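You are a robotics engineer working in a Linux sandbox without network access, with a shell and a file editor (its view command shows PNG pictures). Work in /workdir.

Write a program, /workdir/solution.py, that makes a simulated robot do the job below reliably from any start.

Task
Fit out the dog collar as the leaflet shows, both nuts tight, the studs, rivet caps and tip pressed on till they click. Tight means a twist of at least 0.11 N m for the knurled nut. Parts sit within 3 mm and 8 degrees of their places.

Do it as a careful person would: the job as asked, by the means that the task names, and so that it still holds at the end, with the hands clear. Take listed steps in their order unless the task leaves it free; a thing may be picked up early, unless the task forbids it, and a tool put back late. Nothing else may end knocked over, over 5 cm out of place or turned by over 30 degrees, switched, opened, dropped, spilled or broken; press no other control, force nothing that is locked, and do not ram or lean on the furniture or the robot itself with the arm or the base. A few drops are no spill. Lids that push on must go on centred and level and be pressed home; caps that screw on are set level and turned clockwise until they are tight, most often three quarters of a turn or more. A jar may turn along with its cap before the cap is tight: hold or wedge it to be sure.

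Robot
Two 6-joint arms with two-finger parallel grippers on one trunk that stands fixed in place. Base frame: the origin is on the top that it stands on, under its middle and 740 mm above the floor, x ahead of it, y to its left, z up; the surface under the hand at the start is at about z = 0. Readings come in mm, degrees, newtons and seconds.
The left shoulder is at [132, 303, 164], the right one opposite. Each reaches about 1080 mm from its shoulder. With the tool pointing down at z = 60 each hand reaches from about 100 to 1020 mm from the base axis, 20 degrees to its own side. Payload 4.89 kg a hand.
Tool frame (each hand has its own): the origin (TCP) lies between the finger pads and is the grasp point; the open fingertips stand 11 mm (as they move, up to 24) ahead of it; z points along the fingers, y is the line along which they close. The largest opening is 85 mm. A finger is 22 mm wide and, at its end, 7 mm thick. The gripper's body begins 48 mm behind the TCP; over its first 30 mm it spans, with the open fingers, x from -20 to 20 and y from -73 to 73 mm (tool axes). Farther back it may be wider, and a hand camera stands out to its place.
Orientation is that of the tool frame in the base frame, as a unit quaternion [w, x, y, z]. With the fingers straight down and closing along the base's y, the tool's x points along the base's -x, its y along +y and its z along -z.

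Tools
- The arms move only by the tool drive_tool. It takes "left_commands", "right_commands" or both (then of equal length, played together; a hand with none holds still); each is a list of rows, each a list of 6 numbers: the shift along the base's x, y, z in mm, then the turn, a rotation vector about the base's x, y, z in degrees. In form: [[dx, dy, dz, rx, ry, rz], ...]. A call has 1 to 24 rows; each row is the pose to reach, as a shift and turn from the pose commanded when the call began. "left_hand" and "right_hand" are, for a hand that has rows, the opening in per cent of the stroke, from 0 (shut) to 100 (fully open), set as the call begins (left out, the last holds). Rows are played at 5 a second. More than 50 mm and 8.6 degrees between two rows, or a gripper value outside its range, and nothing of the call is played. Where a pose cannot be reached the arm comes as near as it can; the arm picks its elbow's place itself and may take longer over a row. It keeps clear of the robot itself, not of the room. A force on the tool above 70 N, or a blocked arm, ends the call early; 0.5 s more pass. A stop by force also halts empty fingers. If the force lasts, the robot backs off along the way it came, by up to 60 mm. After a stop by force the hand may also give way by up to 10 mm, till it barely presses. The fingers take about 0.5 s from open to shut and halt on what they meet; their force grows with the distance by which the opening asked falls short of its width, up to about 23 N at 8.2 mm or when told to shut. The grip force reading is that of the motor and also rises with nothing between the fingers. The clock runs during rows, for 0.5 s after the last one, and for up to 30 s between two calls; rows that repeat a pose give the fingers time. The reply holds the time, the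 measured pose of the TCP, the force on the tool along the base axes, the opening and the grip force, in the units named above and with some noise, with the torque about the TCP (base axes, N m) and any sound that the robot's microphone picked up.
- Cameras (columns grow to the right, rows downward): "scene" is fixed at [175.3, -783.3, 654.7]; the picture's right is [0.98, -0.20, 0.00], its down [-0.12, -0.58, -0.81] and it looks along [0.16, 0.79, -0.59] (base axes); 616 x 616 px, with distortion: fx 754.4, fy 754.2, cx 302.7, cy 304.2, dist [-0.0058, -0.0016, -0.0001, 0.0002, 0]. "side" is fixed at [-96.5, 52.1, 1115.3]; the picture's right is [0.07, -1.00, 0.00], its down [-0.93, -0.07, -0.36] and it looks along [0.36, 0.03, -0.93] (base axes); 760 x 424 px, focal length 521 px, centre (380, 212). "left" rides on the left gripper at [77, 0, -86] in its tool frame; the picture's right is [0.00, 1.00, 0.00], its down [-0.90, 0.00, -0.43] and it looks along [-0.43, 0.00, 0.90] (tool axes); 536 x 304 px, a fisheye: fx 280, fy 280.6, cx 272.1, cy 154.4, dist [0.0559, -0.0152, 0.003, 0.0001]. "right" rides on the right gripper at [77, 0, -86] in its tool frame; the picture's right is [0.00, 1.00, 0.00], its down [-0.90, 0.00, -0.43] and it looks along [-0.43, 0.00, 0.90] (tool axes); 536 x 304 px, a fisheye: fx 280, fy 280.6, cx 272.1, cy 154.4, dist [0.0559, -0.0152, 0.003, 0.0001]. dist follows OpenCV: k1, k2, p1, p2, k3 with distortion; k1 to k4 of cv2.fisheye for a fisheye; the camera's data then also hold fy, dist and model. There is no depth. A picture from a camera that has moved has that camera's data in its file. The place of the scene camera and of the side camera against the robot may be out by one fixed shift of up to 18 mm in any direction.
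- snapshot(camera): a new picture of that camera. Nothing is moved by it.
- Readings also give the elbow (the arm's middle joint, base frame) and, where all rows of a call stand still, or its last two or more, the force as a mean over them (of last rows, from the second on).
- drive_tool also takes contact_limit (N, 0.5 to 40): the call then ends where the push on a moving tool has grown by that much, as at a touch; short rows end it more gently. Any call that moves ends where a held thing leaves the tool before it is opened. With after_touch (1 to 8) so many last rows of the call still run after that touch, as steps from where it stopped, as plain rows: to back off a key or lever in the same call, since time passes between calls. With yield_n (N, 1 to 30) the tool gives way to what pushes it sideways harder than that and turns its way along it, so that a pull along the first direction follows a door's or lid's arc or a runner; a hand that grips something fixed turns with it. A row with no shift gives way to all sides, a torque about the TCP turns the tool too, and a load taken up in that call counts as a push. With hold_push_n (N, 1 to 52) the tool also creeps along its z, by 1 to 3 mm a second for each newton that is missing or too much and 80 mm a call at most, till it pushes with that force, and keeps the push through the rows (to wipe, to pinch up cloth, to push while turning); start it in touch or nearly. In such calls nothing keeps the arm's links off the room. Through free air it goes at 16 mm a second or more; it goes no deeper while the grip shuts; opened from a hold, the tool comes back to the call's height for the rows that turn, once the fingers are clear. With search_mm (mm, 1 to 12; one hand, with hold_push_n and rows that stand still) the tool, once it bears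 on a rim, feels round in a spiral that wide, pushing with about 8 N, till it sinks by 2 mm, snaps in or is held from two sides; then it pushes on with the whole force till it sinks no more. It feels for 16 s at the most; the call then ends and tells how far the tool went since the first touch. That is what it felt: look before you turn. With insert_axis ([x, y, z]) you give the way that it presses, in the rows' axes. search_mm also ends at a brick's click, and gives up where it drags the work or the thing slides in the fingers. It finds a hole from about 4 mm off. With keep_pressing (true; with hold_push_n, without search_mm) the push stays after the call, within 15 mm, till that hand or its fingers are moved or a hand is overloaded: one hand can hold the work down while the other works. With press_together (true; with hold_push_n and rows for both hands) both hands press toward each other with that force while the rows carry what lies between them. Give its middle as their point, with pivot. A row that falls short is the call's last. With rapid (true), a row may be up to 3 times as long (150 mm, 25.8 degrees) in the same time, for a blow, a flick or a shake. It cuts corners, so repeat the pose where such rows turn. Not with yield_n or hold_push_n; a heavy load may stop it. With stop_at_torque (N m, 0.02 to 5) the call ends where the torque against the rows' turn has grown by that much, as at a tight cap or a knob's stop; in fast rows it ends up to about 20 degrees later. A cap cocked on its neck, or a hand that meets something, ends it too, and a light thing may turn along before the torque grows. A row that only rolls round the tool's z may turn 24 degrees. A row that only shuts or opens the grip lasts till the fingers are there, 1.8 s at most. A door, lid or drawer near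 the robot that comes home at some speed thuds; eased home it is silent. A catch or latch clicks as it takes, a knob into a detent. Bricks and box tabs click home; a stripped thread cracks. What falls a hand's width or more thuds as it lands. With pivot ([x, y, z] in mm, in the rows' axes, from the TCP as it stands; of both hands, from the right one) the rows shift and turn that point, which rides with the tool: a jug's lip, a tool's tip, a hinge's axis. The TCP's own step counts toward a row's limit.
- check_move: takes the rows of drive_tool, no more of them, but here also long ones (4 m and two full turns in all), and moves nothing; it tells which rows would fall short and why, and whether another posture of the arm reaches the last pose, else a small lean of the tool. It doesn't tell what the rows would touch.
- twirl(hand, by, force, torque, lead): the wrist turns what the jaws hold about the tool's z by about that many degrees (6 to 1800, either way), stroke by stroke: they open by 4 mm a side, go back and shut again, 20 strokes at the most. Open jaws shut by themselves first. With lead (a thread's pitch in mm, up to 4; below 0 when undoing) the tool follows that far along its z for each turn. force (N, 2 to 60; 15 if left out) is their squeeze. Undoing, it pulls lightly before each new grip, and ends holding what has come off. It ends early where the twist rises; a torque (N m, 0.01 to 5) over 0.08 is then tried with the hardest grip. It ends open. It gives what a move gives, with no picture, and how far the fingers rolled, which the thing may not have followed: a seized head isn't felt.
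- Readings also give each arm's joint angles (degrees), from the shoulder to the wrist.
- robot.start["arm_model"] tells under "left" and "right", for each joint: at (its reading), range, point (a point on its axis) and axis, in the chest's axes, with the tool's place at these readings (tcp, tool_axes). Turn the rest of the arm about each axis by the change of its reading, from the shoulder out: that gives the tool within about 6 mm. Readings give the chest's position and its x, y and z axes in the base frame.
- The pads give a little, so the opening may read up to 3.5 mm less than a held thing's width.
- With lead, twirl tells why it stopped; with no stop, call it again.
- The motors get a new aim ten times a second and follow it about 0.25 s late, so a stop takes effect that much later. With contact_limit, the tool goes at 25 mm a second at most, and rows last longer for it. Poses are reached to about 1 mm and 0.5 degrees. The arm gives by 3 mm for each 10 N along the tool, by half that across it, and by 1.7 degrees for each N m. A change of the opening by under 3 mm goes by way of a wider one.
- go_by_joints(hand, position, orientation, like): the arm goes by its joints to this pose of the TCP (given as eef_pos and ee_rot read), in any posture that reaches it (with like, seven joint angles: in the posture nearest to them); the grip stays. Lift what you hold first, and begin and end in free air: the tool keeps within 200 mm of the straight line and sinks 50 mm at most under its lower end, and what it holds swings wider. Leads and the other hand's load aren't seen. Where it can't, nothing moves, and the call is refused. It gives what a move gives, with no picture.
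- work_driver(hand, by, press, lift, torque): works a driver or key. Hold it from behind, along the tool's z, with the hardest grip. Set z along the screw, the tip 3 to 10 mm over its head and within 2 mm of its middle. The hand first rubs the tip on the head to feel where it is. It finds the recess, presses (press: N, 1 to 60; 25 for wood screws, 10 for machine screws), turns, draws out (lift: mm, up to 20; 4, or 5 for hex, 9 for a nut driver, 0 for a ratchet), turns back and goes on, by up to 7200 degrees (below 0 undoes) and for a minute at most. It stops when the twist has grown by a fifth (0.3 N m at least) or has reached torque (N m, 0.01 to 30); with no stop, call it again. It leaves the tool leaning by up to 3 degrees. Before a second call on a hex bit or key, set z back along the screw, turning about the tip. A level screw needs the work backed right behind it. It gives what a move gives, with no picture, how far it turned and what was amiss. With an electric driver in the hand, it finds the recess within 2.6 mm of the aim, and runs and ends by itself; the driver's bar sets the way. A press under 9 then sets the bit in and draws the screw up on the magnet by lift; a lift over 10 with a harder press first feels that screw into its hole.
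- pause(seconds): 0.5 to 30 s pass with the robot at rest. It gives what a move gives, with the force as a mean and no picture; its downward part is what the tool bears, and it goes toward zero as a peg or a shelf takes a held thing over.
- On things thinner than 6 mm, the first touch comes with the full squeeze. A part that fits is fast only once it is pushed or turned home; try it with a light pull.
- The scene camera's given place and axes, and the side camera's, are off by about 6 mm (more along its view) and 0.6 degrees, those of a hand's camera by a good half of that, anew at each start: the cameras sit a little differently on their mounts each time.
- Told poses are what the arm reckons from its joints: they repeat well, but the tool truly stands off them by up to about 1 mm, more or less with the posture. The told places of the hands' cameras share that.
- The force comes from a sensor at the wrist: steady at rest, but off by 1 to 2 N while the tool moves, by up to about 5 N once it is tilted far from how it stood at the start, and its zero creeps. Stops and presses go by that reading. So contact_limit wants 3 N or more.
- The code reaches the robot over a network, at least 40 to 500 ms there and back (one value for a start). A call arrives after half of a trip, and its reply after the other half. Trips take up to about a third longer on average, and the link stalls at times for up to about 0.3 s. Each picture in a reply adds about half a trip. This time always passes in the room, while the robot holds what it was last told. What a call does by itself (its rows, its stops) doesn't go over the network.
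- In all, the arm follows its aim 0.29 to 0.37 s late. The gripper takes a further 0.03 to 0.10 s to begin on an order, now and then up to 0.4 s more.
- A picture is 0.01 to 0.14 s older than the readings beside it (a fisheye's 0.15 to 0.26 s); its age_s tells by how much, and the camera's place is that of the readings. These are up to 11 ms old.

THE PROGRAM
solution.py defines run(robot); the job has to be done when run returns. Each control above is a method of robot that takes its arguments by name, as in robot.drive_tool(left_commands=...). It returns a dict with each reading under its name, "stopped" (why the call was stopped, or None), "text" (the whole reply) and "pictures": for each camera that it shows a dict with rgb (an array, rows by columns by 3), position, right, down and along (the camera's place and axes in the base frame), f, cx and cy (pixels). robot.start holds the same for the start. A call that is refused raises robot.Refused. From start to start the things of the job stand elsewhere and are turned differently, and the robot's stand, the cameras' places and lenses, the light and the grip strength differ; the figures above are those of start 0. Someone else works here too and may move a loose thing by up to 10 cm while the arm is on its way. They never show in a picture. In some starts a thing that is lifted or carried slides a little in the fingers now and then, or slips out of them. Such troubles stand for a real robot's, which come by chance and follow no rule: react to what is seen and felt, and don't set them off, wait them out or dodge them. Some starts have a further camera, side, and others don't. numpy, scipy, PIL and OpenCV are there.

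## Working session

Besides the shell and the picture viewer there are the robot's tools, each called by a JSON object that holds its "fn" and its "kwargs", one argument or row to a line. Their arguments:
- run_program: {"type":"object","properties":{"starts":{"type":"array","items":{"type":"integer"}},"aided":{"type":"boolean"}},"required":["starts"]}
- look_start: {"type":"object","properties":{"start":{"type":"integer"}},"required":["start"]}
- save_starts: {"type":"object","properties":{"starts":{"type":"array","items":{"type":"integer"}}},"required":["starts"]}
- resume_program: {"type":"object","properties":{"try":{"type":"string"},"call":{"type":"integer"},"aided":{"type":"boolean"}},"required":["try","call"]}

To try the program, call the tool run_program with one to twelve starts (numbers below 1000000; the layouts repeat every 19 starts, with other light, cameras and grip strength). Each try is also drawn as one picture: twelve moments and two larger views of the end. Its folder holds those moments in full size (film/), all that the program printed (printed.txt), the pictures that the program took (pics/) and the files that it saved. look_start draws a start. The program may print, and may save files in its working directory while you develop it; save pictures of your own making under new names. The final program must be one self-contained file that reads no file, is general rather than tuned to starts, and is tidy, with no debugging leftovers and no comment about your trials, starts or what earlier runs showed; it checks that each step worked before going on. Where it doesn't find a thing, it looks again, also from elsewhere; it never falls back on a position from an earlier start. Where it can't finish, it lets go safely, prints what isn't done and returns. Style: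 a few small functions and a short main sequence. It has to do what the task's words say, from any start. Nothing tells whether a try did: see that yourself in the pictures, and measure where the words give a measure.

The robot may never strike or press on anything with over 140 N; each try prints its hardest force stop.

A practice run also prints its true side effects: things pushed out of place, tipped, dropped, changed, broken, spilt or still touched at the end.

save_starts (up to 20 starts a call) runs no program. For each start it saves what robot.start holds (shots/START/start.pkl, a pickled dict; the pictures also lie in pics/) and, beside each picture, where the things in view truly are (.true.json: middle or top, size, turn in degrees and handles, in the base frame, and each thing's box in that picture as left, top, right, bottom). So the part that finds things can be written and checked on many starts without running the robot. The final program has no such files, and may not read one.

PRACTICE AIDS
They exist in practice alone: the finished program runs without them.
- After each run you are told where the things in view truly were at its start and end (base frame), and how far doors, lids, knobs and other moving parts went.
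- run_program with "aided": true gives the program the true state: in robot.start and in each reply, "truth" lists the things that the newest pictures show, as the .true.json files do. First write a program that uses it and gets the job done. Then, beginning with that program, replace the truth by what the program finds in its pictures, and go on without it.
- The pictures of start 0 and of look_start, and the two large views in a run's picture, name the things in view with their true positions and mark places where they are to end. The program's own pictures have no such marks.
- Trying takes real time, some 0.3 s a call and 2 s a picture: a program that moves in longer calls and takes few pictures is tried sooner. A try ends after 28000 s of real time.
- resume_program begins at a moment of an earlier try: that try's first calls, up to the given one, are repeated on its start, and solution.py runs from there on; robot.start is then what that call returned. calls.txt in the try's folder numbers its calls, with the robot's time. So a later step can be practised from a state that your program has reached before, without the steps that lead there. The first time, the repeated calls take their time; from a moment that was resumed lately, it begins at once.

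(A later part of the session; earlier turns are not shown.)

```bash
cd /workdir && cat vision.py
```

```text
from contextlib import suppress
from dataclasses import dataclass, replace
from itertools import islice, product

import cv2
import numpy as np
from scipy import fft
from scipy.spatial.transform import Rotation


def frame(yaw, pitch=0.0, roll=0.0):
    return Rotation.from_euler("ZYX", np.transpose([yaw, pitch, roll]), degrees=True).as_matrix()


def nearest(angle, other, period=360):
    """The angle, changed by whole periods to lie nearest to the other one."""
    return other + (angle - other + period / 2) % period - period / 2


def circle(radius, x=0.0, y=0.0):
    angles = np.linspace(0, 2 * np.pi, 24, endpoint=False)
    return np.c_[x + radius * np.cos(angles), y + radius * np.sin(angles)]


def oblong(x0, x1, half, corner=0.0):
    return np.vstack([circle(corner, x, y) for x in (x0 + corner, x1 - corner) for y in (corner - half, half - corner)])


def mirrored(*points):
    return np.vstack([points, np.multiply(points, (1, -1))])


def prism(outline, *heights):
    return np.vstack([np.c_[outline, np.full(len(outline), z)] for z in heights])


def turned(*profile):
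    return np.vstack([prism(circle(radius), z) for radius, z in profile])


STRAP = [prism(oblong(-284.5, 289.5, 40), 0, 12),
         prism(mirrored((-213, 17), (250, 17), (267.5, 3)), 12, 17),
         prism(oblong(-264, -212.5, 22, 8), 12, 17),
         prism(oblong(-218.7, -147.3, 15), 17, 21.5),
         prism(oblong(-140.7, -134.3, 13), 17, 21.5),
         *[prism(circle(2.7, u, v), 12, 16.5) for u in (-211.5, -80, 30, 140, 210) for v in (-20.5, 20.5)],
         *[prism(circle(1.9, u), 17) for u in (185, 203, 221)],
         *[prism(circle(1.6, u), 17, 22) for u in (-95, -63, -31, 91, 123, 155, 250)],
         *[prism(circle(1.6, u), 17, 25) for u in (-2, 62)],
         *[prism(circle(2, u), 21.5, 32) for u in (-205, -161)]]


def finger_length(width):
    """How far the fingertips stand ahead of the TCP at this opening."""
    return np.sqrt(57 ** 2 - (width / 2 - 6) ** 2) - 32.8


def place(points, pose):
    return points @ frame(*pose[3:]).T + pose[:3]


def hull(points):
    return cv2.convexHull(points.astype(np.float32), returnPoints=False)[:, 0]


def outline(solids, eye):
    """Points and tangents along the edges of convex solids as seen from the eye; later solids hide earlier ones."""
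    def flat(points):
        return (points - eye)[:, :2] / (eye[2] - points[:, 2:])

    points, tangents = np.zeros((0, 3)), np.zeros((0, 3))
    for solid in solids:
        corners = solid[hull(flat(solid))]
        sides = np.roll(corners, -1, 0) - corners
        lengths = np.linalg.norm(sides, axis=1)
        rim = flat(corners)
        along, offsets = np.roll(rim, -1, 0) - rim, flat(points)[:, None] - rim
        shown = (along[:, 0] * offsets[..., 1] < along[:, 1] * offsets[..., 0]).any(1)
        ends = np.cumsum(lengths)
        marks = np.arange(0.3, ends[-1], np.sqrt(ends[-1]) / 6)
        side = np.searchsorted(ends, marks)
        unit = sides[side] / lengths[side, None]
        points = np.vstack([points[shown], corners[side] + unit * (marks - ends[side] + lengths[side])[:, None]])
        tangents = np.vstack([tangents[shown], unit])
    return points, tangents


def camera_axes(picture):
    return Rotation.from_matrix(np.c_[picture["right"], picture["down"], picture["along"]]).as_matrix()


class Camera:
    """A hand camera's told place and axes in the tool frame; mount (a shift and a turn) corrects them."""

    def __init__(self, picture, tcp, tool_axes):
        self.place = (picture["position"] - tcp) @ tool_axes
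        self.axes = tool_axes.T @ camera_axes(picture)
        self.mount = np.zeros(6)


class View:
    """A hand camera's picture with its fisheye geometry and the parts of it that the fingers leave free."""

    def __init__(self, picture, camera, width):
        self.rgb, self.mount = picture["rgb"], camera.mount
        self.told_eye, self.told_axes = np.array(picture["position"], float), camera_axes(picture)
        self.focal = np.array([picture["f"], picture["fy"]])
        self.middle = np.array([picture["cx"], picture["cy"]])
        self.lens = np.r_[np.array(picture["dist"])[3::-1], 1]
        self.materials = materials(self.rgb)
        self.free = np.ones(self.rgb.shape[:2], np.uint8)
        self.tool_axes = self.told_axes @ camera.axes.T
        self.tcp = self.told_eye - self.tool_axes @ camera.place
        for side in (1, -1):
            finger = [(x, side * (width / 2 + y), finger_length(width) - back)
                      for x in (-12, 12) for y, back in ((0, 0), (8, 0), (18, 30), (0, 36), (45, 42), (55, 70), (0, 70))]
            self.hide(np.array(finger) @ self.tool_axes.T + self.tcp)

    def hide(self, solid):
        pixels = self.project(solid)
        cv2.fillConvexPoly(self.free, np.int32(pixels[hull(pixels)]), 0)

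    @property
    def eye(self):
        return self.told_eye + self.told_axes @ self.mount[:3]

    @property
    def focus(self):
        """Where the camera's axis meets the table."""
        return self.eye - self.told_axes[:, 2] * self.eye[2] / self.told_axes[2, 2]

    def project(self, points, mount=None):
        mount = self.mount if mount is None else mount
        local = ((points - self.told_eye) @ self.told_axes - mount[:3]) @ Rotation.from_rotvec(mount[3:], degrees=True).as_matrix()
        off_axis = np.hypot(local[..., 0], local[..., 1]) + 1e-9
        angle = np.arctan2(off_axis, local[..., 2])
        scale = angle * np.polyval(self.lens, np.minimum(angle, 1.5) ** 2) / off_axis
        return local[..., :2] * scale[..., None] * self.focal + self.middle

    def sample(self, image, pixels):
        return cv2.remap(image, pixels.astype(np.float32), None, cv2.INTER_CUBIC)

    def keep_changes(self, earlier):
        """Leave only what has changed since an earlier view from nearly the same place."""
        pixels = np.indices(self.free.shape[::-1]).T
        slant = (pixels - self.middle) / self.focal
        angle = np.linalg.norm(slant, axis=2, keepdims=True)
        points = self.eye + 400 * np.dstack([slant * np.sinc(angle / np.pi), np.cos(angle)]) @ self.told_axes.T
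        now = shades(self.rgb)
        before = self.sample(shades(earlier.rgb), pixels + earlier.project(points) - self.project(points))
        before += np.median(now - before, (0, 1))
        step = now - np.clip(now, cv2.erode(before, None), cv2.dilate(before, None))
        changed = ramp(np.linalg.norm(step, axis=2), 0.04, 0.1)
        changed *= cv2.erode(self.free, np.ones((9, 9)))
        self.free &= cv2.dilate(np.uint8(cv2.erode(changed, np.ones((2, 2))) > 0.5), np.ones((25, 25)))
        table = self.materials["table"]
        self.materials = {name: np.maximum(like, 0.4 * (1 - table)) * changed for name, like in self.materials.items()}
        self.materials["table"] = np.maximum(table, 1 - changed)

    def edges(self, solids, pose, reach):
        """For the solids' visible outline: its points, the nearest edge in the picture, normals and weights."""
        points, tangents = outline(solids, (self.eye - pose[:3]) @ frame(*pose[3:5]))
        pixels = self.project(place(points, pose))
        along = self.project(place(points + 0.1 * tangents, pose)) - pixels
        along /= np.linalg.norm(along, axis=1, keepdims=True)
        normals = along[:, ::-1] * (1, -1)
        shown = self.sample(self.free, pixels[:, None] + normals[:, None] * [[-3], [3]]).min(1) > 0
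        across = np.arange(-reach - 1.5, reach + 1.6, 0.5)
        lines = pixels[:, None] + normals[:, None] * across[:, None]
        profiles = sum(self.sample(self.rgb.astype(np.float32), lines + k * along[:, None]) for k in (-1, 0, 1)) / 3
        brightness = profiles.mean((1, 2))
        steps = np.log((profiles[:, 4:] + 70) / (profiles[:, :-4] + 70)) * (brightness + 70)[:, None, None]
        slope = np.linalg.norm(steps - 0.5 * steps.mean(2, keepdims=True), axis=2)
        peaks = (slope[:, 1:-1] >= slope[:, :-2]) & (slope[:, 1:-1] > slope[:, 2:])
        best = np.argmax(np.sqrt(slope[:, 1:-1]) * peaks * np.exp(-0.5 * (across[3:-3] / reach) ** 2), axis=1)
        before, top, after = (slope[np.arange(len(best)), best + k] for k in range(3))
        offsets = across[best + 3] + 0.25 * np.clip((after - before) / (2 * top - before - after + 1e-6), -1, 1)
        weights = peaks.any(1) * top ** 2 / (top ** 2 + 30 + 0.5 * brightness)
        return points[shown], (pixels + normals * offsets[:, None])[shown], normals[shown], weights[shown]


def align(views, solids, pose, spread, reaches=(3, 2, 1.5), mount_spread=(0,) * 6):
    """Fit a pose (x, y, z, yaw, pitch), and the camera mount if it may vary, to the edges in the views.

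    Returns the pose and the share of the outline that lies on clear edges."""
    spread = np.r_[spread, mount_spread]
    free = np.flatnonzero(spread)
    first = np.r_[pose, views[0].mount]
    values = first.copy()
    for reach in reaches:
        found = [view.edges(solids, values[:5], reach) for view in views]

        def misses(trial):
            return np.concatenate([((view.project(place(points, trial[:5]), trial[5:]) - pixels) * normals).sum(1)
                                   for view, (points, pixels, normals, _) in zip(views, found)])

        miss, clear = misses(values), np.concatenate([edges[3] for edges in found])
        slopes = np.array([(misses(values + 0.01 * np.eye(11)[k]) - miss) / 0.01 for k in free]).T
        step = np.zeros(len(free))
        for softness in reach * np.array([2, 1, 0.5, 0.3, 0.3, 0.3]):
            weighted = slopes.T * clear / (1 + ((miss + slopes @ step) / softness) ** 2) ** 2
            step = np.linalg.solve(weighted @ slopes + np.diag(spread[free] ** -2.0),
                                   (first - values)[free] / spread[free] ** 2 - weighted @ miss)
        values[free] += step
        views[0].mount[:] = values[5:]
    return values[:5], np.sum(clear * (np.abs(miss + slopes @ step) < 0.9)) / max(len(clear), 20)


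@dataclass(eq=False)
class Kind:
    """A kind of part. Its origin is the middle of its underside (of the tip: under its dome), x runs along it."""
    name: str
    face: list            # outlines seen from above, holes included
    level: float          # their height over the origin
    solids: list          # convex solids whose edges show close up
    colour: str
    width: float = 0.0    # between the fingers
    period: float = 0.0   # turn after which it looks the same; 0 if round
    floor: float = 0.0    # height of what it usually lies on
    stand: float = 0.0    # height of its origin over that
    lean: float = 0.0     # its pitch as it lies loose
    snaps: bool = False
    least: float = 0.28   # lowest score that a sighting of it may have
    grip: tuple = (0.0, 0.0, 2.0)  # where the fingertips go

    @property
    def radius(self):
        return np.linalg.norm(self.face[0], axis=1).max()


def flat_kind(name, face, level, colour, **more):
    return Kind(name, face, level, [prism(outline, level) for outline in face], colour, **more)


def stone(colour):
    dome = turned(*[(6.1 * np.cos(a), 7.8 + 5.0 * np.sin(a)) for a in np.linspace(0, 1.5, 6)])
    return Kind(colour + " stud", [circle(6.1)], 9.5, [turned((7.3, 0), (7.3, 7.4)), dome], colour, 14.6, snaps=True)


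def d_shape(radius, back):
    arc = [(-4.5 + radius * np.sin(a), radius * np.cos(a)) for a in np.radians(np.arange(0, 91, 18))]
    return mirrored((back, radius), *arc)


TIP_FACE = mirrored((-14, 19), (1.7, 19), (20.2, 4), (21.6, 0.5))
JIG = Kind("strap", [mirrored((-264, 17), (250, 17), (267.5, 3)), oblong(-218.7, -147.3, 15)], 3, STRAP, "leather", period=360)
BUCKLE = flat_kind("buckle", [oblong(-19.3, 19.3, 21.8, 4), *[oblong(-15, 15, 8.2) + (0, y) for y in (-9.3, 9.3)]], 2.5, "wire",
                   width=44, period=180, floor=13, grip=(0, 0, -1.8))
RING = flat_kind("lead ring", [d_shape(21.8, -17.3), d_shape(17.6, -13.1)], 2.5, "wire",
                 width=44, period=360, floor=13, grip=(-6, 0, -3))
TAB = flat_kind("cover tab", [oblong(-48, 48, 15.5, 6), circle(3, -22), circle(3, 22)], 5, "leather",
                width=31, period=180, floor=13, grip=(0, 0, -1))
PLATE = flat_kind("name plate", [oblong(-42, 42, 12, 7), circle(2.8, -32), circle(2.8, 32)], 3, "bright",
                  width=24, period=180, floor=13, grip=(0, 0, -0.8))
NUT = Kind("knurled nut", [circle(9)], 8, [turned((9, 0), (9, 8), (5.7, 9.3)), turned((9, 8))], "brass", 18)
CAP = Kind("rivet cap", [circle(6)], 7, [turned((5.9, 0), (5.9, 7.2), (4.2, 9.1)), turned((5.9, 7.2))], "brass", 12, snaps=True)
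CONE = Kind("cone stud", [circle(7)], 8, [turned((7, 0), (7, 7.3)), turned((7, 7.3), (1, 18))], "steel", 14, snaps=True, least=0.2)
RED, TEAL = STONES = stone("red"), stone("teal")
TIP = Kind("strap tip", [TIP_FACE], 2.7, [prism(TIP_FACE, 0, 2.7), prism(TIP_FACE, 2.7), turned((5.2, 2.7), (5.2, 5.6))],
           "brass", width=38, period=360, stand=4, lean=11, snaps=True, grip=(-5, 0, -1.5))


PARTS = [BUCKLE, RING, TAB, PLATE, NUT, CAP, CONE, RED, TEAL, TIP]


def ramp(value, zero, one):
    return np.clip((value - zero) / (one - zero), 0, 1)


def standing_out(image, size):
    """By how much things narrower than this many pixels rise over their surroundings."""
    return cv2.morphologyEx(cv2.GaussianBlur(image, (0, 0), 0.7), cv2.MORPH_TOPHAT, np.ones((size, size)))


def materials(rgb):
    """How much each pixel looks like the table and like each material, from 0 to 1."""
    light = np.log(cv2.GaussianBlur(rgb.astype(np.float32), (0, 0), 0.6) + 4)
    warm, cool = light[..., 0] - light[..., 1], light[..., 2] - light[..., 1]
    green = (warm < -0.08) & (cool < -0.08)
    if green.sum() > 1000:
        warm, cool = warm - np.median(warm[green]) - 0.22, cool - np.median(cool[green]) - 0.25
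    teal = ramp(warm, -0.35, -0.7) * ramp(cool, -0.3, -0.15)
    return {"table": ramp(warm, -0.02, -0.1) * (1 - teal), "teal": teal, "red": ramp(warm, 0.4, 0.9),
            "brass": ramp(warm - cool, 0.3, 0.6) * ramp(warm, -0.1, 0) * ramp(warm, 0.6, 0.4),
            "wire": ramp(standing_out(light[..., 1] - 2 * cool, 11), 0.1, 0.35),
            "bright": ramp(standing_out(light.min(2), 61), 0.3, 0.7) * ramp(np.hypot(warm, cool), 0.4, 0.25),
            "leather": ramp(warm, 0.2, 0.38),
            "steel": ramp(np.hypot(warm, cool), 0.3, 0.12)}


def shades(rgb):
    """The picture on a log scale, with brightness counting less than colour."""
    light = np.log(cv2.GaussianBlur(rgb.astype(np.float32), (0, 0), 0.8) + 25)
    return light - 0.5 * light.mean(2, keepdims=True)


def edge_field(rgb):
    """Direction of the edges as a doubled angle, with a length near 1 where an edge is clear."""
    light = shades(rgb)
    dx, dy = cv2.Sobel(light, -1, 1, 0) / 8, cv2.Sobel(light, -1, 0, 1) / 8
    return np.array([dx * dx - dy * dy, 2 * dx * dy]).sum(3) / ((dx * dx + dy * dy).sum(2) + 0.02 ** 2)


def stencil(kind, yaw, scale):
    """The kind's face, the band round it and its edge field, as drawn in a plan."""
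    half = int((kind.radius + 8) / scale)
    fine = np.zeros((8 * half + 4,) * 2, np.uint8)
    shapes = [outline[hull(outline)] @ frame(yaw)[:2, :2].T for outline in kind.face]
    cv2.fillPoly(fine, [np.int32(16 * (4 * shape / scale + 4 * half + 1.5)) for shape in shapes], 255, shift=4)
    away = cv2.distanceTransform(255 - fine, cv2.DIST_L2, 3) * scale / 4
    face, band = (cv2.resize(np.float32(part), None, fx=0.25, fy=0.25, interpolation=cv2.INTER_AREA)
                  for part in (fine > 0, (away > 3) & (away < 7)))
    dx, dy = cv2.Sobel(face, -1, 1, 0), cv2.Sobel(face, -1, 0, 1)
    strength = (dx * dx + dy * dy).sum()
    return np.array([face / face.sum(), band / band.sum(), (dx * dx - dy * dy) / strength, 2 * dx * dy / strength])


def evidence(view, kind, places, rest):
    """Plans of what speaks for the kind, in the order of its stencil."""
    pixels = view.project(np.dstack([places, np.full(places.shape[:2], rest + kind.level)]))
    shown = cv2.erode(view.sample(view.free, pixels), np.ones((5, 5)))
    inner, table = (view.sample(view.materials[name], pixels) for name in (kind.colour, "table"))
    outer = table if rest == kind.stand else (1 - inner) * (1 - 0.5 * table)
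    return np.float32([inner, outer, *edge_field(view.sample(view.rgb, pixels))]) * shown


def rating(inner, outer, match):
    """A score from how well a part's colour, its surroundings and its edges are borne out."""
    return (np.maximum(match, 0) + 0.2) * (inner + 0.2) * outer / 1.44


def sightings(views, middles, reach, kind, rest, count=4, yaws=None):
    """Each view's likeliest (score, pose) pairs for a part of this kind that rests at this height near a middle."""
    scale = max((views[0].eye[2] - rest - kind.level) / 280, kind.radius / 70)
    size = fft.next_fast_len(int(2 * (reach + kind.radius + 8) / scale), True)
    offsets = (np.indices((size, size)).T - size / 2) * scale
    spectra = [fft.rfft2(evidence(view, kind, middle[:2] + offsets, rest)) for view, middle in zip(views, middles)]
    best, best_yaw = np.zeros((2, len(views), size, size), np.float32)
    for yaw in yaws or np.arange(0, kind.period or 1, np.degrees(2.5 * scale / kind.radius)):
        pattern = stencil(kind, yaw, scale)
        wanted = fft.rfft2(pattern, (size, size)).conj()
        for spectrum, scores, turns in zip(spectra, best, best_yaw):
            products = spectrum * wanted
            products[2] += products[3]
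            score = rating(*fft.irfft2(products[:3], (size, size)))
            turns[score > scores] = yaw
            np.maximum(scores, score, out=scores)
    half, found = len(pattern[0]) // 2, []
    for scores, turns, middle in zip(best[:, :-2 * half, :-2 * half], best_yaw, middles):
        places = middle[:2] + offsets[half:-half, half:-half]
        for _ in range(count):
            peak = np.unravel_index(scores.argmax(), scores.shape)
            found.append((scores[peak], np.r_[places[peak], rest, turns[peak], kind.lean]))
            scores[np.linalg.norm(places - places[peak], axis=2) < 14] = 0
    return sorted(found, key=lambda sighting: -sighting[0])


def marks(kind, count=70):
    """Points on the kind's face, on the band round it and on its edges, and the edge field's angles there."""
    face, band, *edge = stencil(kind, 0, 0.5)
    cells = [np.searchsorted(np.cumsum(weights), np.linspace(0.005, 0.995, count)) for weights in (face, band, np.hypot(*edge))]
    rows, columns = np.unravel_index(np.concatenate(cells), face.shape)
    return prism(0.5 * (np.c_[columns, rows] - len(face) // 2), kind.level), np.arctan2(edge[1], edge[0]).ravel()[cells[2]]


def leaning(views, kind, guess):
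    """The score and the pose, with a roll, of a flat part that lies at any height and slope near the guess."""
    random, scale, rest = np.random.default_rng(0), 0.6, 13
    size = int(2 * (kind.radius + 45) / scale)
    places = guess[:2] + (np.indices((size, size)).T - size / 2) * scale
    plans = [np.dstack(evidence(view, kind, places, rest)) for view in views]
    points, angles = marks(kind)
    poses = np.r_[guess[:2], rest, 0, 0, 0] + random.uniform(-1, 1, (12000, 6)) * (16, 16, 14, 180, 30, 30)
    for blur in np.geomspace(3, 0.3, 14):
        placed, seen = points @ frame(*poses[:, 3:].T).transpose(0, 2, 1) + poses[:, None, :3], 0
        for view, plan in zip(views, plans):
            spots = view.eye + (placed - view.eye) * (rest + kind.level - view.eye[2]) / (placed[..., 2:] - view.eye[2])
            seen += view.sample(cv2.GaussianBlur(plan, (0, 0), blur / scale), (spots[..., :2] - places[0, 0]) / scale)
        face, band, edge = np.split(seen / len(views), 3, axis=1)
        wanted = angles + 2 * np.radians(poses[:, 3:4])
        match = np.mean(edge[..., 2] * np.cos(wanted) + edge[..., 3] * np.sin(wanted), 1)
        scores = rating(face[..., 0].mean(1), 1 - band[..., 0].mean(1), match)
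        best = poses[np.argsort(-scores)[:150]]
        poses = np.vstack([best, np.repeat(best, 11, 0) + random.normal(0, blur, (1650, 6)) * (0.7, 0.7, 1.2, 2, 3, 3)])
    return scores.max(), best[0]


def mismatch(kind, pose, other):
    """The greatest distance between a flat part's outlines at two poses."""
    rim = prism(kind.face[0], kind.level)
    other = np.r_[other[:3], nearest(other[3], pose[3], kind.period), other[4:]]
    return np.linalg.norm(place(rim, pose) - place(rim, other), axis=1).max()


def tipped(kind, tilt, underside):
    """A round kind's solids as it lies tipped over toward x; seen from its underside it shows its socket."""
    solids = kind.solids[::-1] + [turned((kind.width / 2, 0)), turned((2.4, 0))] if underside else kind.solids
    solids = [(solid - (0, 0, 3.7)) @ frame(0, tilt).T for solid in solids]
    return [solid - (0, 0, np.vstack(solids)[:, 2].min()) for solid in solids]


def likeness(view, kind, solids, underside):
    """How well the picture's colours suit a round part's solids, and how dark its socket is if that shows."""
    painted = np.zeros(view.free.shape, np.float32)
    for number, solid in enumerate(solids):
        pixels, is_top = view.project(solid), number == (0 if underside else 1)
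        cv2.fillConvexPoly(painted, np.int32(16 * pixels[hull(pixels)]), float(is_top or kind not in STONES), shift=4)
    column, row = np.int32(view.project(np.vstack(solids).mean(0)))
    window = np.s_[max(row - 35, 0):row + 35, max(column - 35, 0):column + 35]
    both = np.array([painted[window], view.materials[kind.colour][window]])
    overlap = (both.min(0).sum() + 10) / (both.max(0).sum() + 20)
    middle = solids[-1].mean(0)
    socket, rim = (np.median(view.sample(view.rgb, view.project(middle + size * (solids[-1] - middle))[None]).sum(2)) + 20
                   for size in (0.5, 1.7))
    return 0.4 * overlap + 0.3 * underside * np.clip(np.log(rim / socket), -0.3, 0.6)


def postures(view, kind, guess, tilts):
    """Yield (score, share of clear outline, pose) for ways that a round part may lie; the pitch is its tilt."""
    for tilt, shift in product(tilts, (0, 3, -3, -6)):
        for yaw in range(0, 360, 30 if tilt % 180 else 360):
            underside = (view.eye - guess[:3]) @ frame(yaw, tilt)[:, 2] < 0
            solids = tipped(kind, tilt, underside)
            start = np.r_[guess[:2] + shift * view.tool_axes[:2, 0], guess[2], yaw, 0]
            pose, share = align([view], solids, start, [2.5, 2.5, 0, 15 * bool(tilt % 180), 0], (4, 3, 2, 1.5))
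            score = share + likeness(view, kind, [place(solid, pose) for solid in solids], underside)
            yield score - 0.04 * bool(tilt), share, np.r_[pose[:4], tilt]
```

```bash
cd /workdir && cat motion.py debug.py drops.py drops2.py only.py; cat ed.py
```

```text
HIGH = 340.0
MARGIN = 9.0


class Mishap(Exception):
    """A step did not go as planned."""


def attitude(yaw, pitch=0.0):
    """Tool axes with the fingers down, pitched about their closing line, then turned about z."""
    return frame(yaw, 180 + pitch)


def raised(pose, z):
    return np.r_[pose[:2], max(pose[2], z), pose[3:]]


def backed(pose, distance):
    """The tool pose drawn back along the fingers."""
    return np.r_[pose[:3] - distance * attitude(*pose[3:])[:, 2], pose[3:]]


class Hand:
    """One arm. A pose is (x, y, z, yaw, pitch), with the yaw counted through whole turns."""

    def __init__(self, robot, side):
        self.robot, self.side = robot, side
        self.sign = 1 if side == "left" else -1
        self.base = np.array(robot.start["arm_model"][side]["point"][0][:2])
        self.hold, self.clicked = None, False
        self.read(robot.start)
        self.camera = Camera(robot.start["pictures"][side], self.pose[:3], self.axes)
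        self.aim, self.aim_axes = self.pose, self.axes

    def read(self, reply):
        self.axes = Rotation.from_quat(np.roll(reply[self.side + "_ee_rot"], -1)).as_matrix()
        joints = reply[self.side + "_joint angles"]
        yaw = nearest(np.degrees(np.arctan2(-self.axes[0, 1], self.axes[1, 1])), self.sign * (joints[6] - joints[0]))
        pitch = np.degrees(np.arctan2(self.axes[2, 0], -self.axes[2, 2]))
        self.pose = np.r_[reply[self.side + "_eef_pos"], yaw, pitch]
        self.width = reply[self.side + "_width"]
        self.clicked = self.clicked or "heard: snap" in reply.get("text", "")
        return reply

    def steps(self, way, mm, degrees):
        poses, last = [], self.aim
        for pose in np.array(way, float):
            change = pose - last
            count = np.ceil(max(np.linalg.norm(change[:3]) / mm, np.hypot(*change[3:]) / degrees) - 1e-6)
            poses += list(np.linspace(last, pose, int(count) + 1)[1:])
            last = pose
        return poses + [last]

    def rows(self, poses):
        rows = []
        for pose in poses:
            turn = Rotation.from_matrix(attitude(*pose[3:]) @ self.aim_axes.T).as_rotvec(degrees=True)
            if turn[2] * (pose[3] - self.aim[3]) < -90 ** 2:
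                turn *= 1 - 360 / np.linalg.norm(turn)
            rows.append(np.round([*(pose[:3] - self.aim[:3]), *turn], 4).tolist())
        return {self.side + "_commands": rows}

    def glide(self, way, width=None, mm=45, degrees=7.2, **options):
        """Drive through these poses in straight lines; returns why it was stopped, if it was."""
        poses = self.steps(way, mm, degrees)
        if width is not None:
            options[self.side + "_hand"] = min(100.0, width / 0.85)
        for first in range(0, len(poses), 24):
            part = poses[first:first + 24]
            reply = self.read(self.robot.drive_tool(**self.rows(part), **options))
            self.aim, self.aim_axes = part[-1], attitude(*part[-1][3:])
            if reply["stopped"] or "out of reach" in reply["text"]:
                break
        miss = np.r_[(self.pose - self.aim)[:3], 0, 0]
        self.aim = self.aim + miss * np.where(np.abs(miss) > 1.2, 1, 0.3)
        if np.abs(self.axes - self.aim_axes).max() > np.radians(1):
            self.aim, self.aim_axes = np.r_[self.aim[:3], self.pose[3:]], self.axes
        if "left the tool" in reply["text"]:
            self.hold = None
            raise Mishap("the part slipped out of the fingers")
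        return reply["stopped"]

    def grip(self, width):
        self.glide([self.aim], width)

    def let_go(self):
        """Open a little and draw back from the part."""
        hold, self.hold = self.hold, None
        self.grip(max(self.width, hold.width) + MARGIN)
        self.glide([backed(self.aim, 8), backed(self.aim, 22)], mm=7)

    def reaches(self, way):
        return "every row is in reach" in self.robot.check_move(**self.rows(self.steps(way, 1000, 60)))["text"]

    def look(self):
        return View(self.robot.snapshot(camera=self.side)["pictures"][self.side], self.camera, self.width)

    def park(self):
        """Turn the arm about its base to the back, drawn in and high."""
        self.glide([raised(self.aim, HIGH)])
        x, y = self.aim[:2] - self.base
        bearings = np.linspace(np.degrees(np.arctan2(y, x)), -128 * self.sign, 7)
        radii, heights = (np.interp(range(7), [0, 3], ends) for ends in ([np.hypot(x, y), 220], [self.aim[2], 540]))
        yaws = np.linspace(self.aim[3], -90 * self.sign, 7)
        self.glide([[*(self.base + radius * frame(bearing)[:2, 0]), z, yaw, 0]
                    for bearing, radius, z, yaw in zip(bearings, radii, heights, yaws)])


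import pickle as _pk, time as _tm, traceback as _tb
def note(*a):
    def f(x):
        if isinstance(x, (np.ndarray, list, tuple)) and len(x) and isinstance(np.ravel(x)[0], (float, np.floating)): return np.round(np.array(x, float), 2).tolist()
        return round(float(x), 2) if isinstance(x, (float, np.floating)) else x
    print(*map(f, a), file=open('log.txt', 'a'))
class _Rec:
    def __init__(s, robot):
        s.robot = robot; s.start = robot.start; s.Refused = robot.Refused; s.n = 0; s.pics = 0; s.truth = None
        s.f = open('rec.pkl', 'wb'); s.keep('start', {}, robot.start)
    def keep(s, name, kw, r):
        r = dict(r); r['pictures'] = {k: {**p, 'rgb': cv2.imencode('.png', p['rgb'])[1]} for k, p in (r.get('pictures') or {}).items()}
        _pk.dump((name, kw, r), s.f); s.f.flush()
    def __getattr__(s, name):
        def call(**kw):
            r = getattr(s.robot, name)(**kw); s.n += 1; s.keep(name, kw, r)
            if r.get('truth'): s.truth = r['truth']
            side = 'left' if any(k.startswith('left') for k in kw) or 'left' in kw.values() else 'right'
            if name == 'snapshot': s.pics += 1; note(f'  #{s.n} picture {s.pics - 1}'); return r
            extra = ' / '.join(l for l in r['text'].split('\n') if l.strip() and not l.startswith(('clock', 'left_', 'right_', 'chest', 'left joints', 'right joints', 'head pan')))
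            if name == 'check_move': s.why = extra; return r
            j = r[side + '_joint angles']; rows = kw.get(side + '_commands', [])
            note(f'  #{s.n} {r["clock"]} {name if name != "drive_tool" else len(rows)} {side[0]}', r[side + '_eef_pos'], round((j[6] - j[0]) * (1 if side == 'left' else -1)), 'F', r[side + '_force'], 'Mz', r[side + '_moment'][2], 'w', r[side + '_width'], r[side + '_grasp_force'], extra[:130])
            return r
        return call
_run = run
def run(robot):
    global REC
    REC = _Rec(robot); t = _tm.time()
    try: _run(REC)
    except Exception: note(_tb.format_exc()); print(_tb.format_exc()[-600:])
    print('real', round(_tm.time() - t), 'from', _tm.strftime('%H:%M:%S', _tm.gmtime(t)))
def true(p):
    T = REC.truth or []
    if not T: return ''
    t = min(T, key=lambda t: np.hypot(*(np.array(t['centre'][:2]) - p[:2])) + 3 * (t['name'] in ('collar strap', 'cover tab', 'name plate')))
    return f"TRUE {t['name']} {t['centre']} yaw {t['yaw']} tilt {t['tilt']} {t['foot_top_z']}" if np.hypot(*(np.array(t['centre'][:2]) - p[:2])) < 20 else 'TRUE none'
def dropped(bench, kind):
    bench.hand.look(); T = list(REC.truth or []); T += REC.robot.snapshot(camera="scene").get("truth") or []
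    T = [t for t in T if t['name'].split()[-1] == kind.name.split()[-1]]
    t = min(T, key=lambda t: apart(t['centre'], bench.hand.pose)) if T else dict(centre=[0, 0, 0], tilt=-1)
    note("DROPPED", kind.name, bench.hand.pose[:3], t['centre'], "tilt", t['tilt'], "uv", bench.along(np.array(t['centre']))[:2].round())
_aim = aim_at_seat
_rng = None
_done = set()
def aim_at_seat(bench, u, z):
    global _rng
    hand = bench.hand; hold, kind = hand.hold, hand.hold.kind
    if _rng is None: _rng = np.random.default_rng(int(abs(bench.strap[0] * 1e5)))
    if u not in _done and (_done.add(u) or _rng.random() < 0.4):
        yaw = nearest(bench.strap[3] - hold.turn, np.clip(hand.aim[3], -10, 10), kind.period) if kind.period else 135 if kind is NUT else 90
        end = hold.tool_pose(bench.spot(u, 42), yaw)
        way = [p for p in hand.steps(bench.route(end), 30, 7.2) if apart(p, end) > 14]
        k = _rng.integers(min(2, len(way) - 1), len(way))
        if not kind.period and _rng.random() < 0.3: way[k] = way[k] + (0, 0, 6, 0, _rng.uniform(25, 45) - way[k][4])
        hand.glide(way[:k + 1]); hand.hold = None; hand.grip(hand.width + 11); hand.glide([hand.aim])
        raise Mishap("slipped on purpose")
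    return _aim(bench, u, z)
def tighten(hand):
    return bool(hand.glide([hand.aim - spin(170)], degrees=23)) or True
ATTEMPTS = 8
_aim = aim_at_seat
_rng = None
_done = {}
STEPS = [s for s in STEPS if s[0].period]
def aim_at_seat(bench, u, z):
    global _rng
    hand = bench.hand; hold, kind = hand.hold, hand.hold.kind
    if _rng is None: _rng = np.random.default_rng(int(abs(bench.strap[0] * 1e5)))
    _done[u] = _done.get(u, 0) + 1
    if _done[u] <= 2 and bench.attempt < 5 and _rng.random() < 0.75:
        yaw = nearest(bench.strap[3] - hold.turn, np.clip(hand.aim[3], -10, 10), kind.period)
        end = hold.tool_pose(bench.spot(u, 42), yaw)
        way = [p for p in hand.steps(bench.route(end), 15, 7.2) if apart(p, end) > 8] + [end]
        k = _rng.integers(min(2, len(way) - 1), len(way))
        hand.glide(way[:k + 1]); hand.hold = None; hand.grip(hand.width + 11); hand.glide([hand.aim])
        raise Mishap("slipped on purpose")
    return _aim(bench, u, z)
ATTEMPTS = 12
_fit = fit
def fit(bench, kind, u, z):
    try: _fit(bench, kind, u, z)
    except Mishap as m:
        note("GAVE UP", kind.name, m); print("GAVE UP", kind.name, m); raise
STEPS = STEPS[-1:]
import re
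class Ed:
    def __init__(s,f): s.f=f; s.s=open(f).read()
    def rep(s,a,b):
        assert a in s.s,a
        s.s=s.s.replace(a,b)
    def func(s,name,new):
        m=re.search(r'^def '+name+r'\(.*?(?=^\n\n(def |class |@)|\Z)',s.s,re.S|re.M); assert m,name
        s.s=s.s[:m.start()]+new.strip('\n')+'\n'+s.s[m.end():]
    def save(s): open(s.f,'w').write(s.s)
```

```bash
cd /workdir && cp job.py job_v9.py && cp vision.py vision_v9.py && cat tip_dev.py mktips.py; ls -t explore*.py | head -2; cat explore10.py
```

```text
from lean_dev import *
exec(open('motion.py').read()); exec(open('job.py').read().replace('note(','(lambda *a:0)('))
import lean_dev; lean_dev.K={k.name:k for k in PARTS}
P=pickle.load(open('tips.pkl','rb')); R=[]
FL=[prism(TIP_FACE,2.9,5.6),prism(TIP_FACE,5.6)]
FLANGES=[prism(oblong(-14,1.7,0.9)+(0,y),5.6,12) for y in (-18.1,18.1)]
HOLE=[turned((2.4,5.6))]
for o in P:
    t=o['t']; V=mk(o)[0]; c=np.array(t['centre'],float)
    s,g=sightings([V],[c],15,TIP,4,1)[0]
    pose,share=locate(V,TIP,g)
    dome=align([V],TIP.solids[2:],pose,[.7,.7,0,0,0],(2,1.5))[1]
    fp,fs=max((align([V],FL+FLANGES+HOLE,np.r_[pose[:2]+sh*V.tool_axes[:2,0],0,pose[3],0],[2,2,0,4,3]) for sh in (0,-2,2)),key=lambda f:f[1])
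    hole=align([V],HOLE,fp,[.7,.7,0,0,0],(2,1.5))[1]
    pp,ps=align([V],TIP.solids[:2],pose,[2,2,0,3,10])
    R.append((t['tilt']>90,share,fs,dome,hole,pp[4]))
R=np.array(R); np.save('tipR.npy',R)
for f in (0,1):
    r=R[R[:,0]==f]; print('flipped' if f else 'normal',len(r))
    for nm,x in dict(share=r[:,1],fs=r[:,2],diff=r[:,2]-r[:,1],dome=r[:,3],hole=r[:,4],hd=r[:,4]-r[:,3],pitch=r[:,5]).items(): print(' ',nm,np.percentile(x,[0,5,25,50,75,95,100]).round(2))
import glob,pickle,sys,numpy as np,cv2
exec(open('vision.py').read())
out=[]
for d in sorted(glob.glob('runs/02[2-8]_*')+glob.glob('runs/03[013-9]_*')+glob.glob('runs/04*')):
    try: L=open(d+'/log.txt').read().split('\n'); f=open(d+'/rec.pkl','rb')
    except: continue
    c=[l for l in L if l.startswith('CALIB')]
    if not c or not any(l.startswith('LOCATE strap tip') for l in L): continue
    mount=np.array(eval(c[-1][c[-1].rindex('['):])); n=-1
    while True:
        try: name,kw,r=pickle.load(f)
        except Exception: break
        if name=='start':
            p=r['pictures']['right']; ax=Rotation.from_quat(np.roll(r['right_ee_rot'],-1)).as_matrix(); cam=Camera(p,np.array(r['right_eef_pos']),ax)
        if 'right_width' in r: w=r['right_width']; gf=r['right_grasp_force']
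        if name!='snapshot' or 'right' not in r['pictures']: continue
        n+=1; p=r['pictures']['right']
        for t in r.get('truth') or []:
            if t['name']=='strap tip' and t['centre'][2]<8 and gf<5 and (t['tilt']==11 or t['tilt']>160):
                ax=camera_axes(p)@cam.axes.T; tcp=np.array(p['position'])-ax@cam.place; q=(np.array(t['centre'])-tcp)@ax
                if np.hypot(*q[:2])<22 and 35<q[2]<60: out.append(dict(run=d[5:],n=n,cam=(cam.place,cam.axes,mount),views=[dict(pic=p,w=w)],t=t))
pickle.dump(out,open('tips.pkl','wb')); print(len(out),sum(o['t']['tilt']>90 for o in out))
explore10.py
explore9.py
SURVEY = [(390, 330, 250, 0, 5), (390, 100, 250, 0, 5), (390, -150, 250, 0, 5), (390, -400, 250, 0, 5),
          (330, -520, 250, 0, 45), (320, -300, 250, 0, 45), (290, -110, 250, 0, 38), (290, 110, 250, 0, 38), (290, 300, 250, 0, 38)]
KN = {'buckle': BUCKLE, 'lead ring': RING, 'cover tab': TAB, 'name plate': PLATE, 'knurled nut': NUT, 'rivet cap': CAP, 'stone stud': RED, 'cone stud': CONE, 'strap tip': TIP}
def route(hand, pose, far):
    start = hand.aim
    low = 240 if min(start[1], pose[1]) > -150 else 330
    a, b = raised(start, 70), raised(pose, 70)
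    return [a] + [np.r_[np.clip(p[0], low, max(low, far)), p[1:]] for p in (a, b)] + [b, pose]
def run(robot):
    R, L = Hand(robot, 'right'), Hand(robot, 'left')
    L.park()
    R.glide([raised(R.aim, HIGH), (370, R.aim[1], HIGH, 0, 0), (390, 20, HIGH, 0, 10)]); R.look()
    T = {}
    def gather():
        for t in REC.truth or []: T[(t['name'], round(t['centre'][0] / 3), round(t['centre'][1] / 3))] = t
    gather()
    for p in SURVEY:
        R.glide([p]); R.look(); gather()
    st = [t for t in T.values() if t['name'] == 'collar strap'][0]
    sp = np.array([*st['centre'][:2], 0, st['yaw'], 0.]); far = sp[0]
    for yaw in (-90, 0, 90):
        p = np.r_[place(np.array([-150., 0, 70]), sp), yaw, 0]
        R.glide(route(R, p, far) if yaw == -90 else [p]); R.look()
    for u, yaws in ((250, (-90, 90)), (155, (0,)), (-239, (-90, 90)), (-205, (-115, 135))):
        for yaw in yaws:
            p = np.r_[place(np.array([u, 0, 35.]), sp), yaw, 0]; ok = R.reaches(route(R, p, far)); note('SEAT', u, p, ok, '' if ok else REC.why[:150])
    for t in sorted([t for t in T.values() if t['name'] in KN], key=lambda t: (KN[t['name']].width, t['centre'][1])):
        k = KN[t['name']]; c = np.array(t['centre'], float)
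        R.grip(k.width + 12)
        yaws = [y for y in (t['yaw'] + np.arange(-360, 361, 180) if k.period else np.arange(-105, 146, 15)) if -116 <= y <= 146]
        cands = sorted([(abs(p) * 10 + abs(y), y, p) for y in yaws for p in (0, 15, -15, 25, -25, 35, -35) if c[0] < far or (abs(y) <= 92 and p == 0)])
        for n, (_, y, p) in enumerate(cands):
            g = np.r_[np.r_[c[:2], t['foot_top_z'][0] * (k.rests[0] > 10) + 2 + 8 * abs(np.sin(np.radians(p)))] - attitude(y, p)[:, 2] * finger_length(k.width), y, p]
            if R.reaches(route(R, g, far)): break
        else:
            note('NOREACH', t['name'], c, t['yaw'], REC.why[:200]); continue
        note('GRASP', t['name'], c, t['yaw'], 'n', n, y, p)
        R.glide(route(R, g + [0, 0, 60, 0, 0], far)); R.look()
        R.glide([g + [0, 0, 28, 0, 0]], mm=10); R.glide([g + [0, 0, 25, 0, 0]], mm=1.5); R.look(); note('   aim', R.pose - (g + [0, 0, 25, 0, 0]))
    R.glide(route(R, np.array([330, -100, 200, 0, 0.]), far), 85); R.park(); L.unpark(); L.glide([(330, 100, 200, 0, 0)]); L.park(); R.unpark()
```

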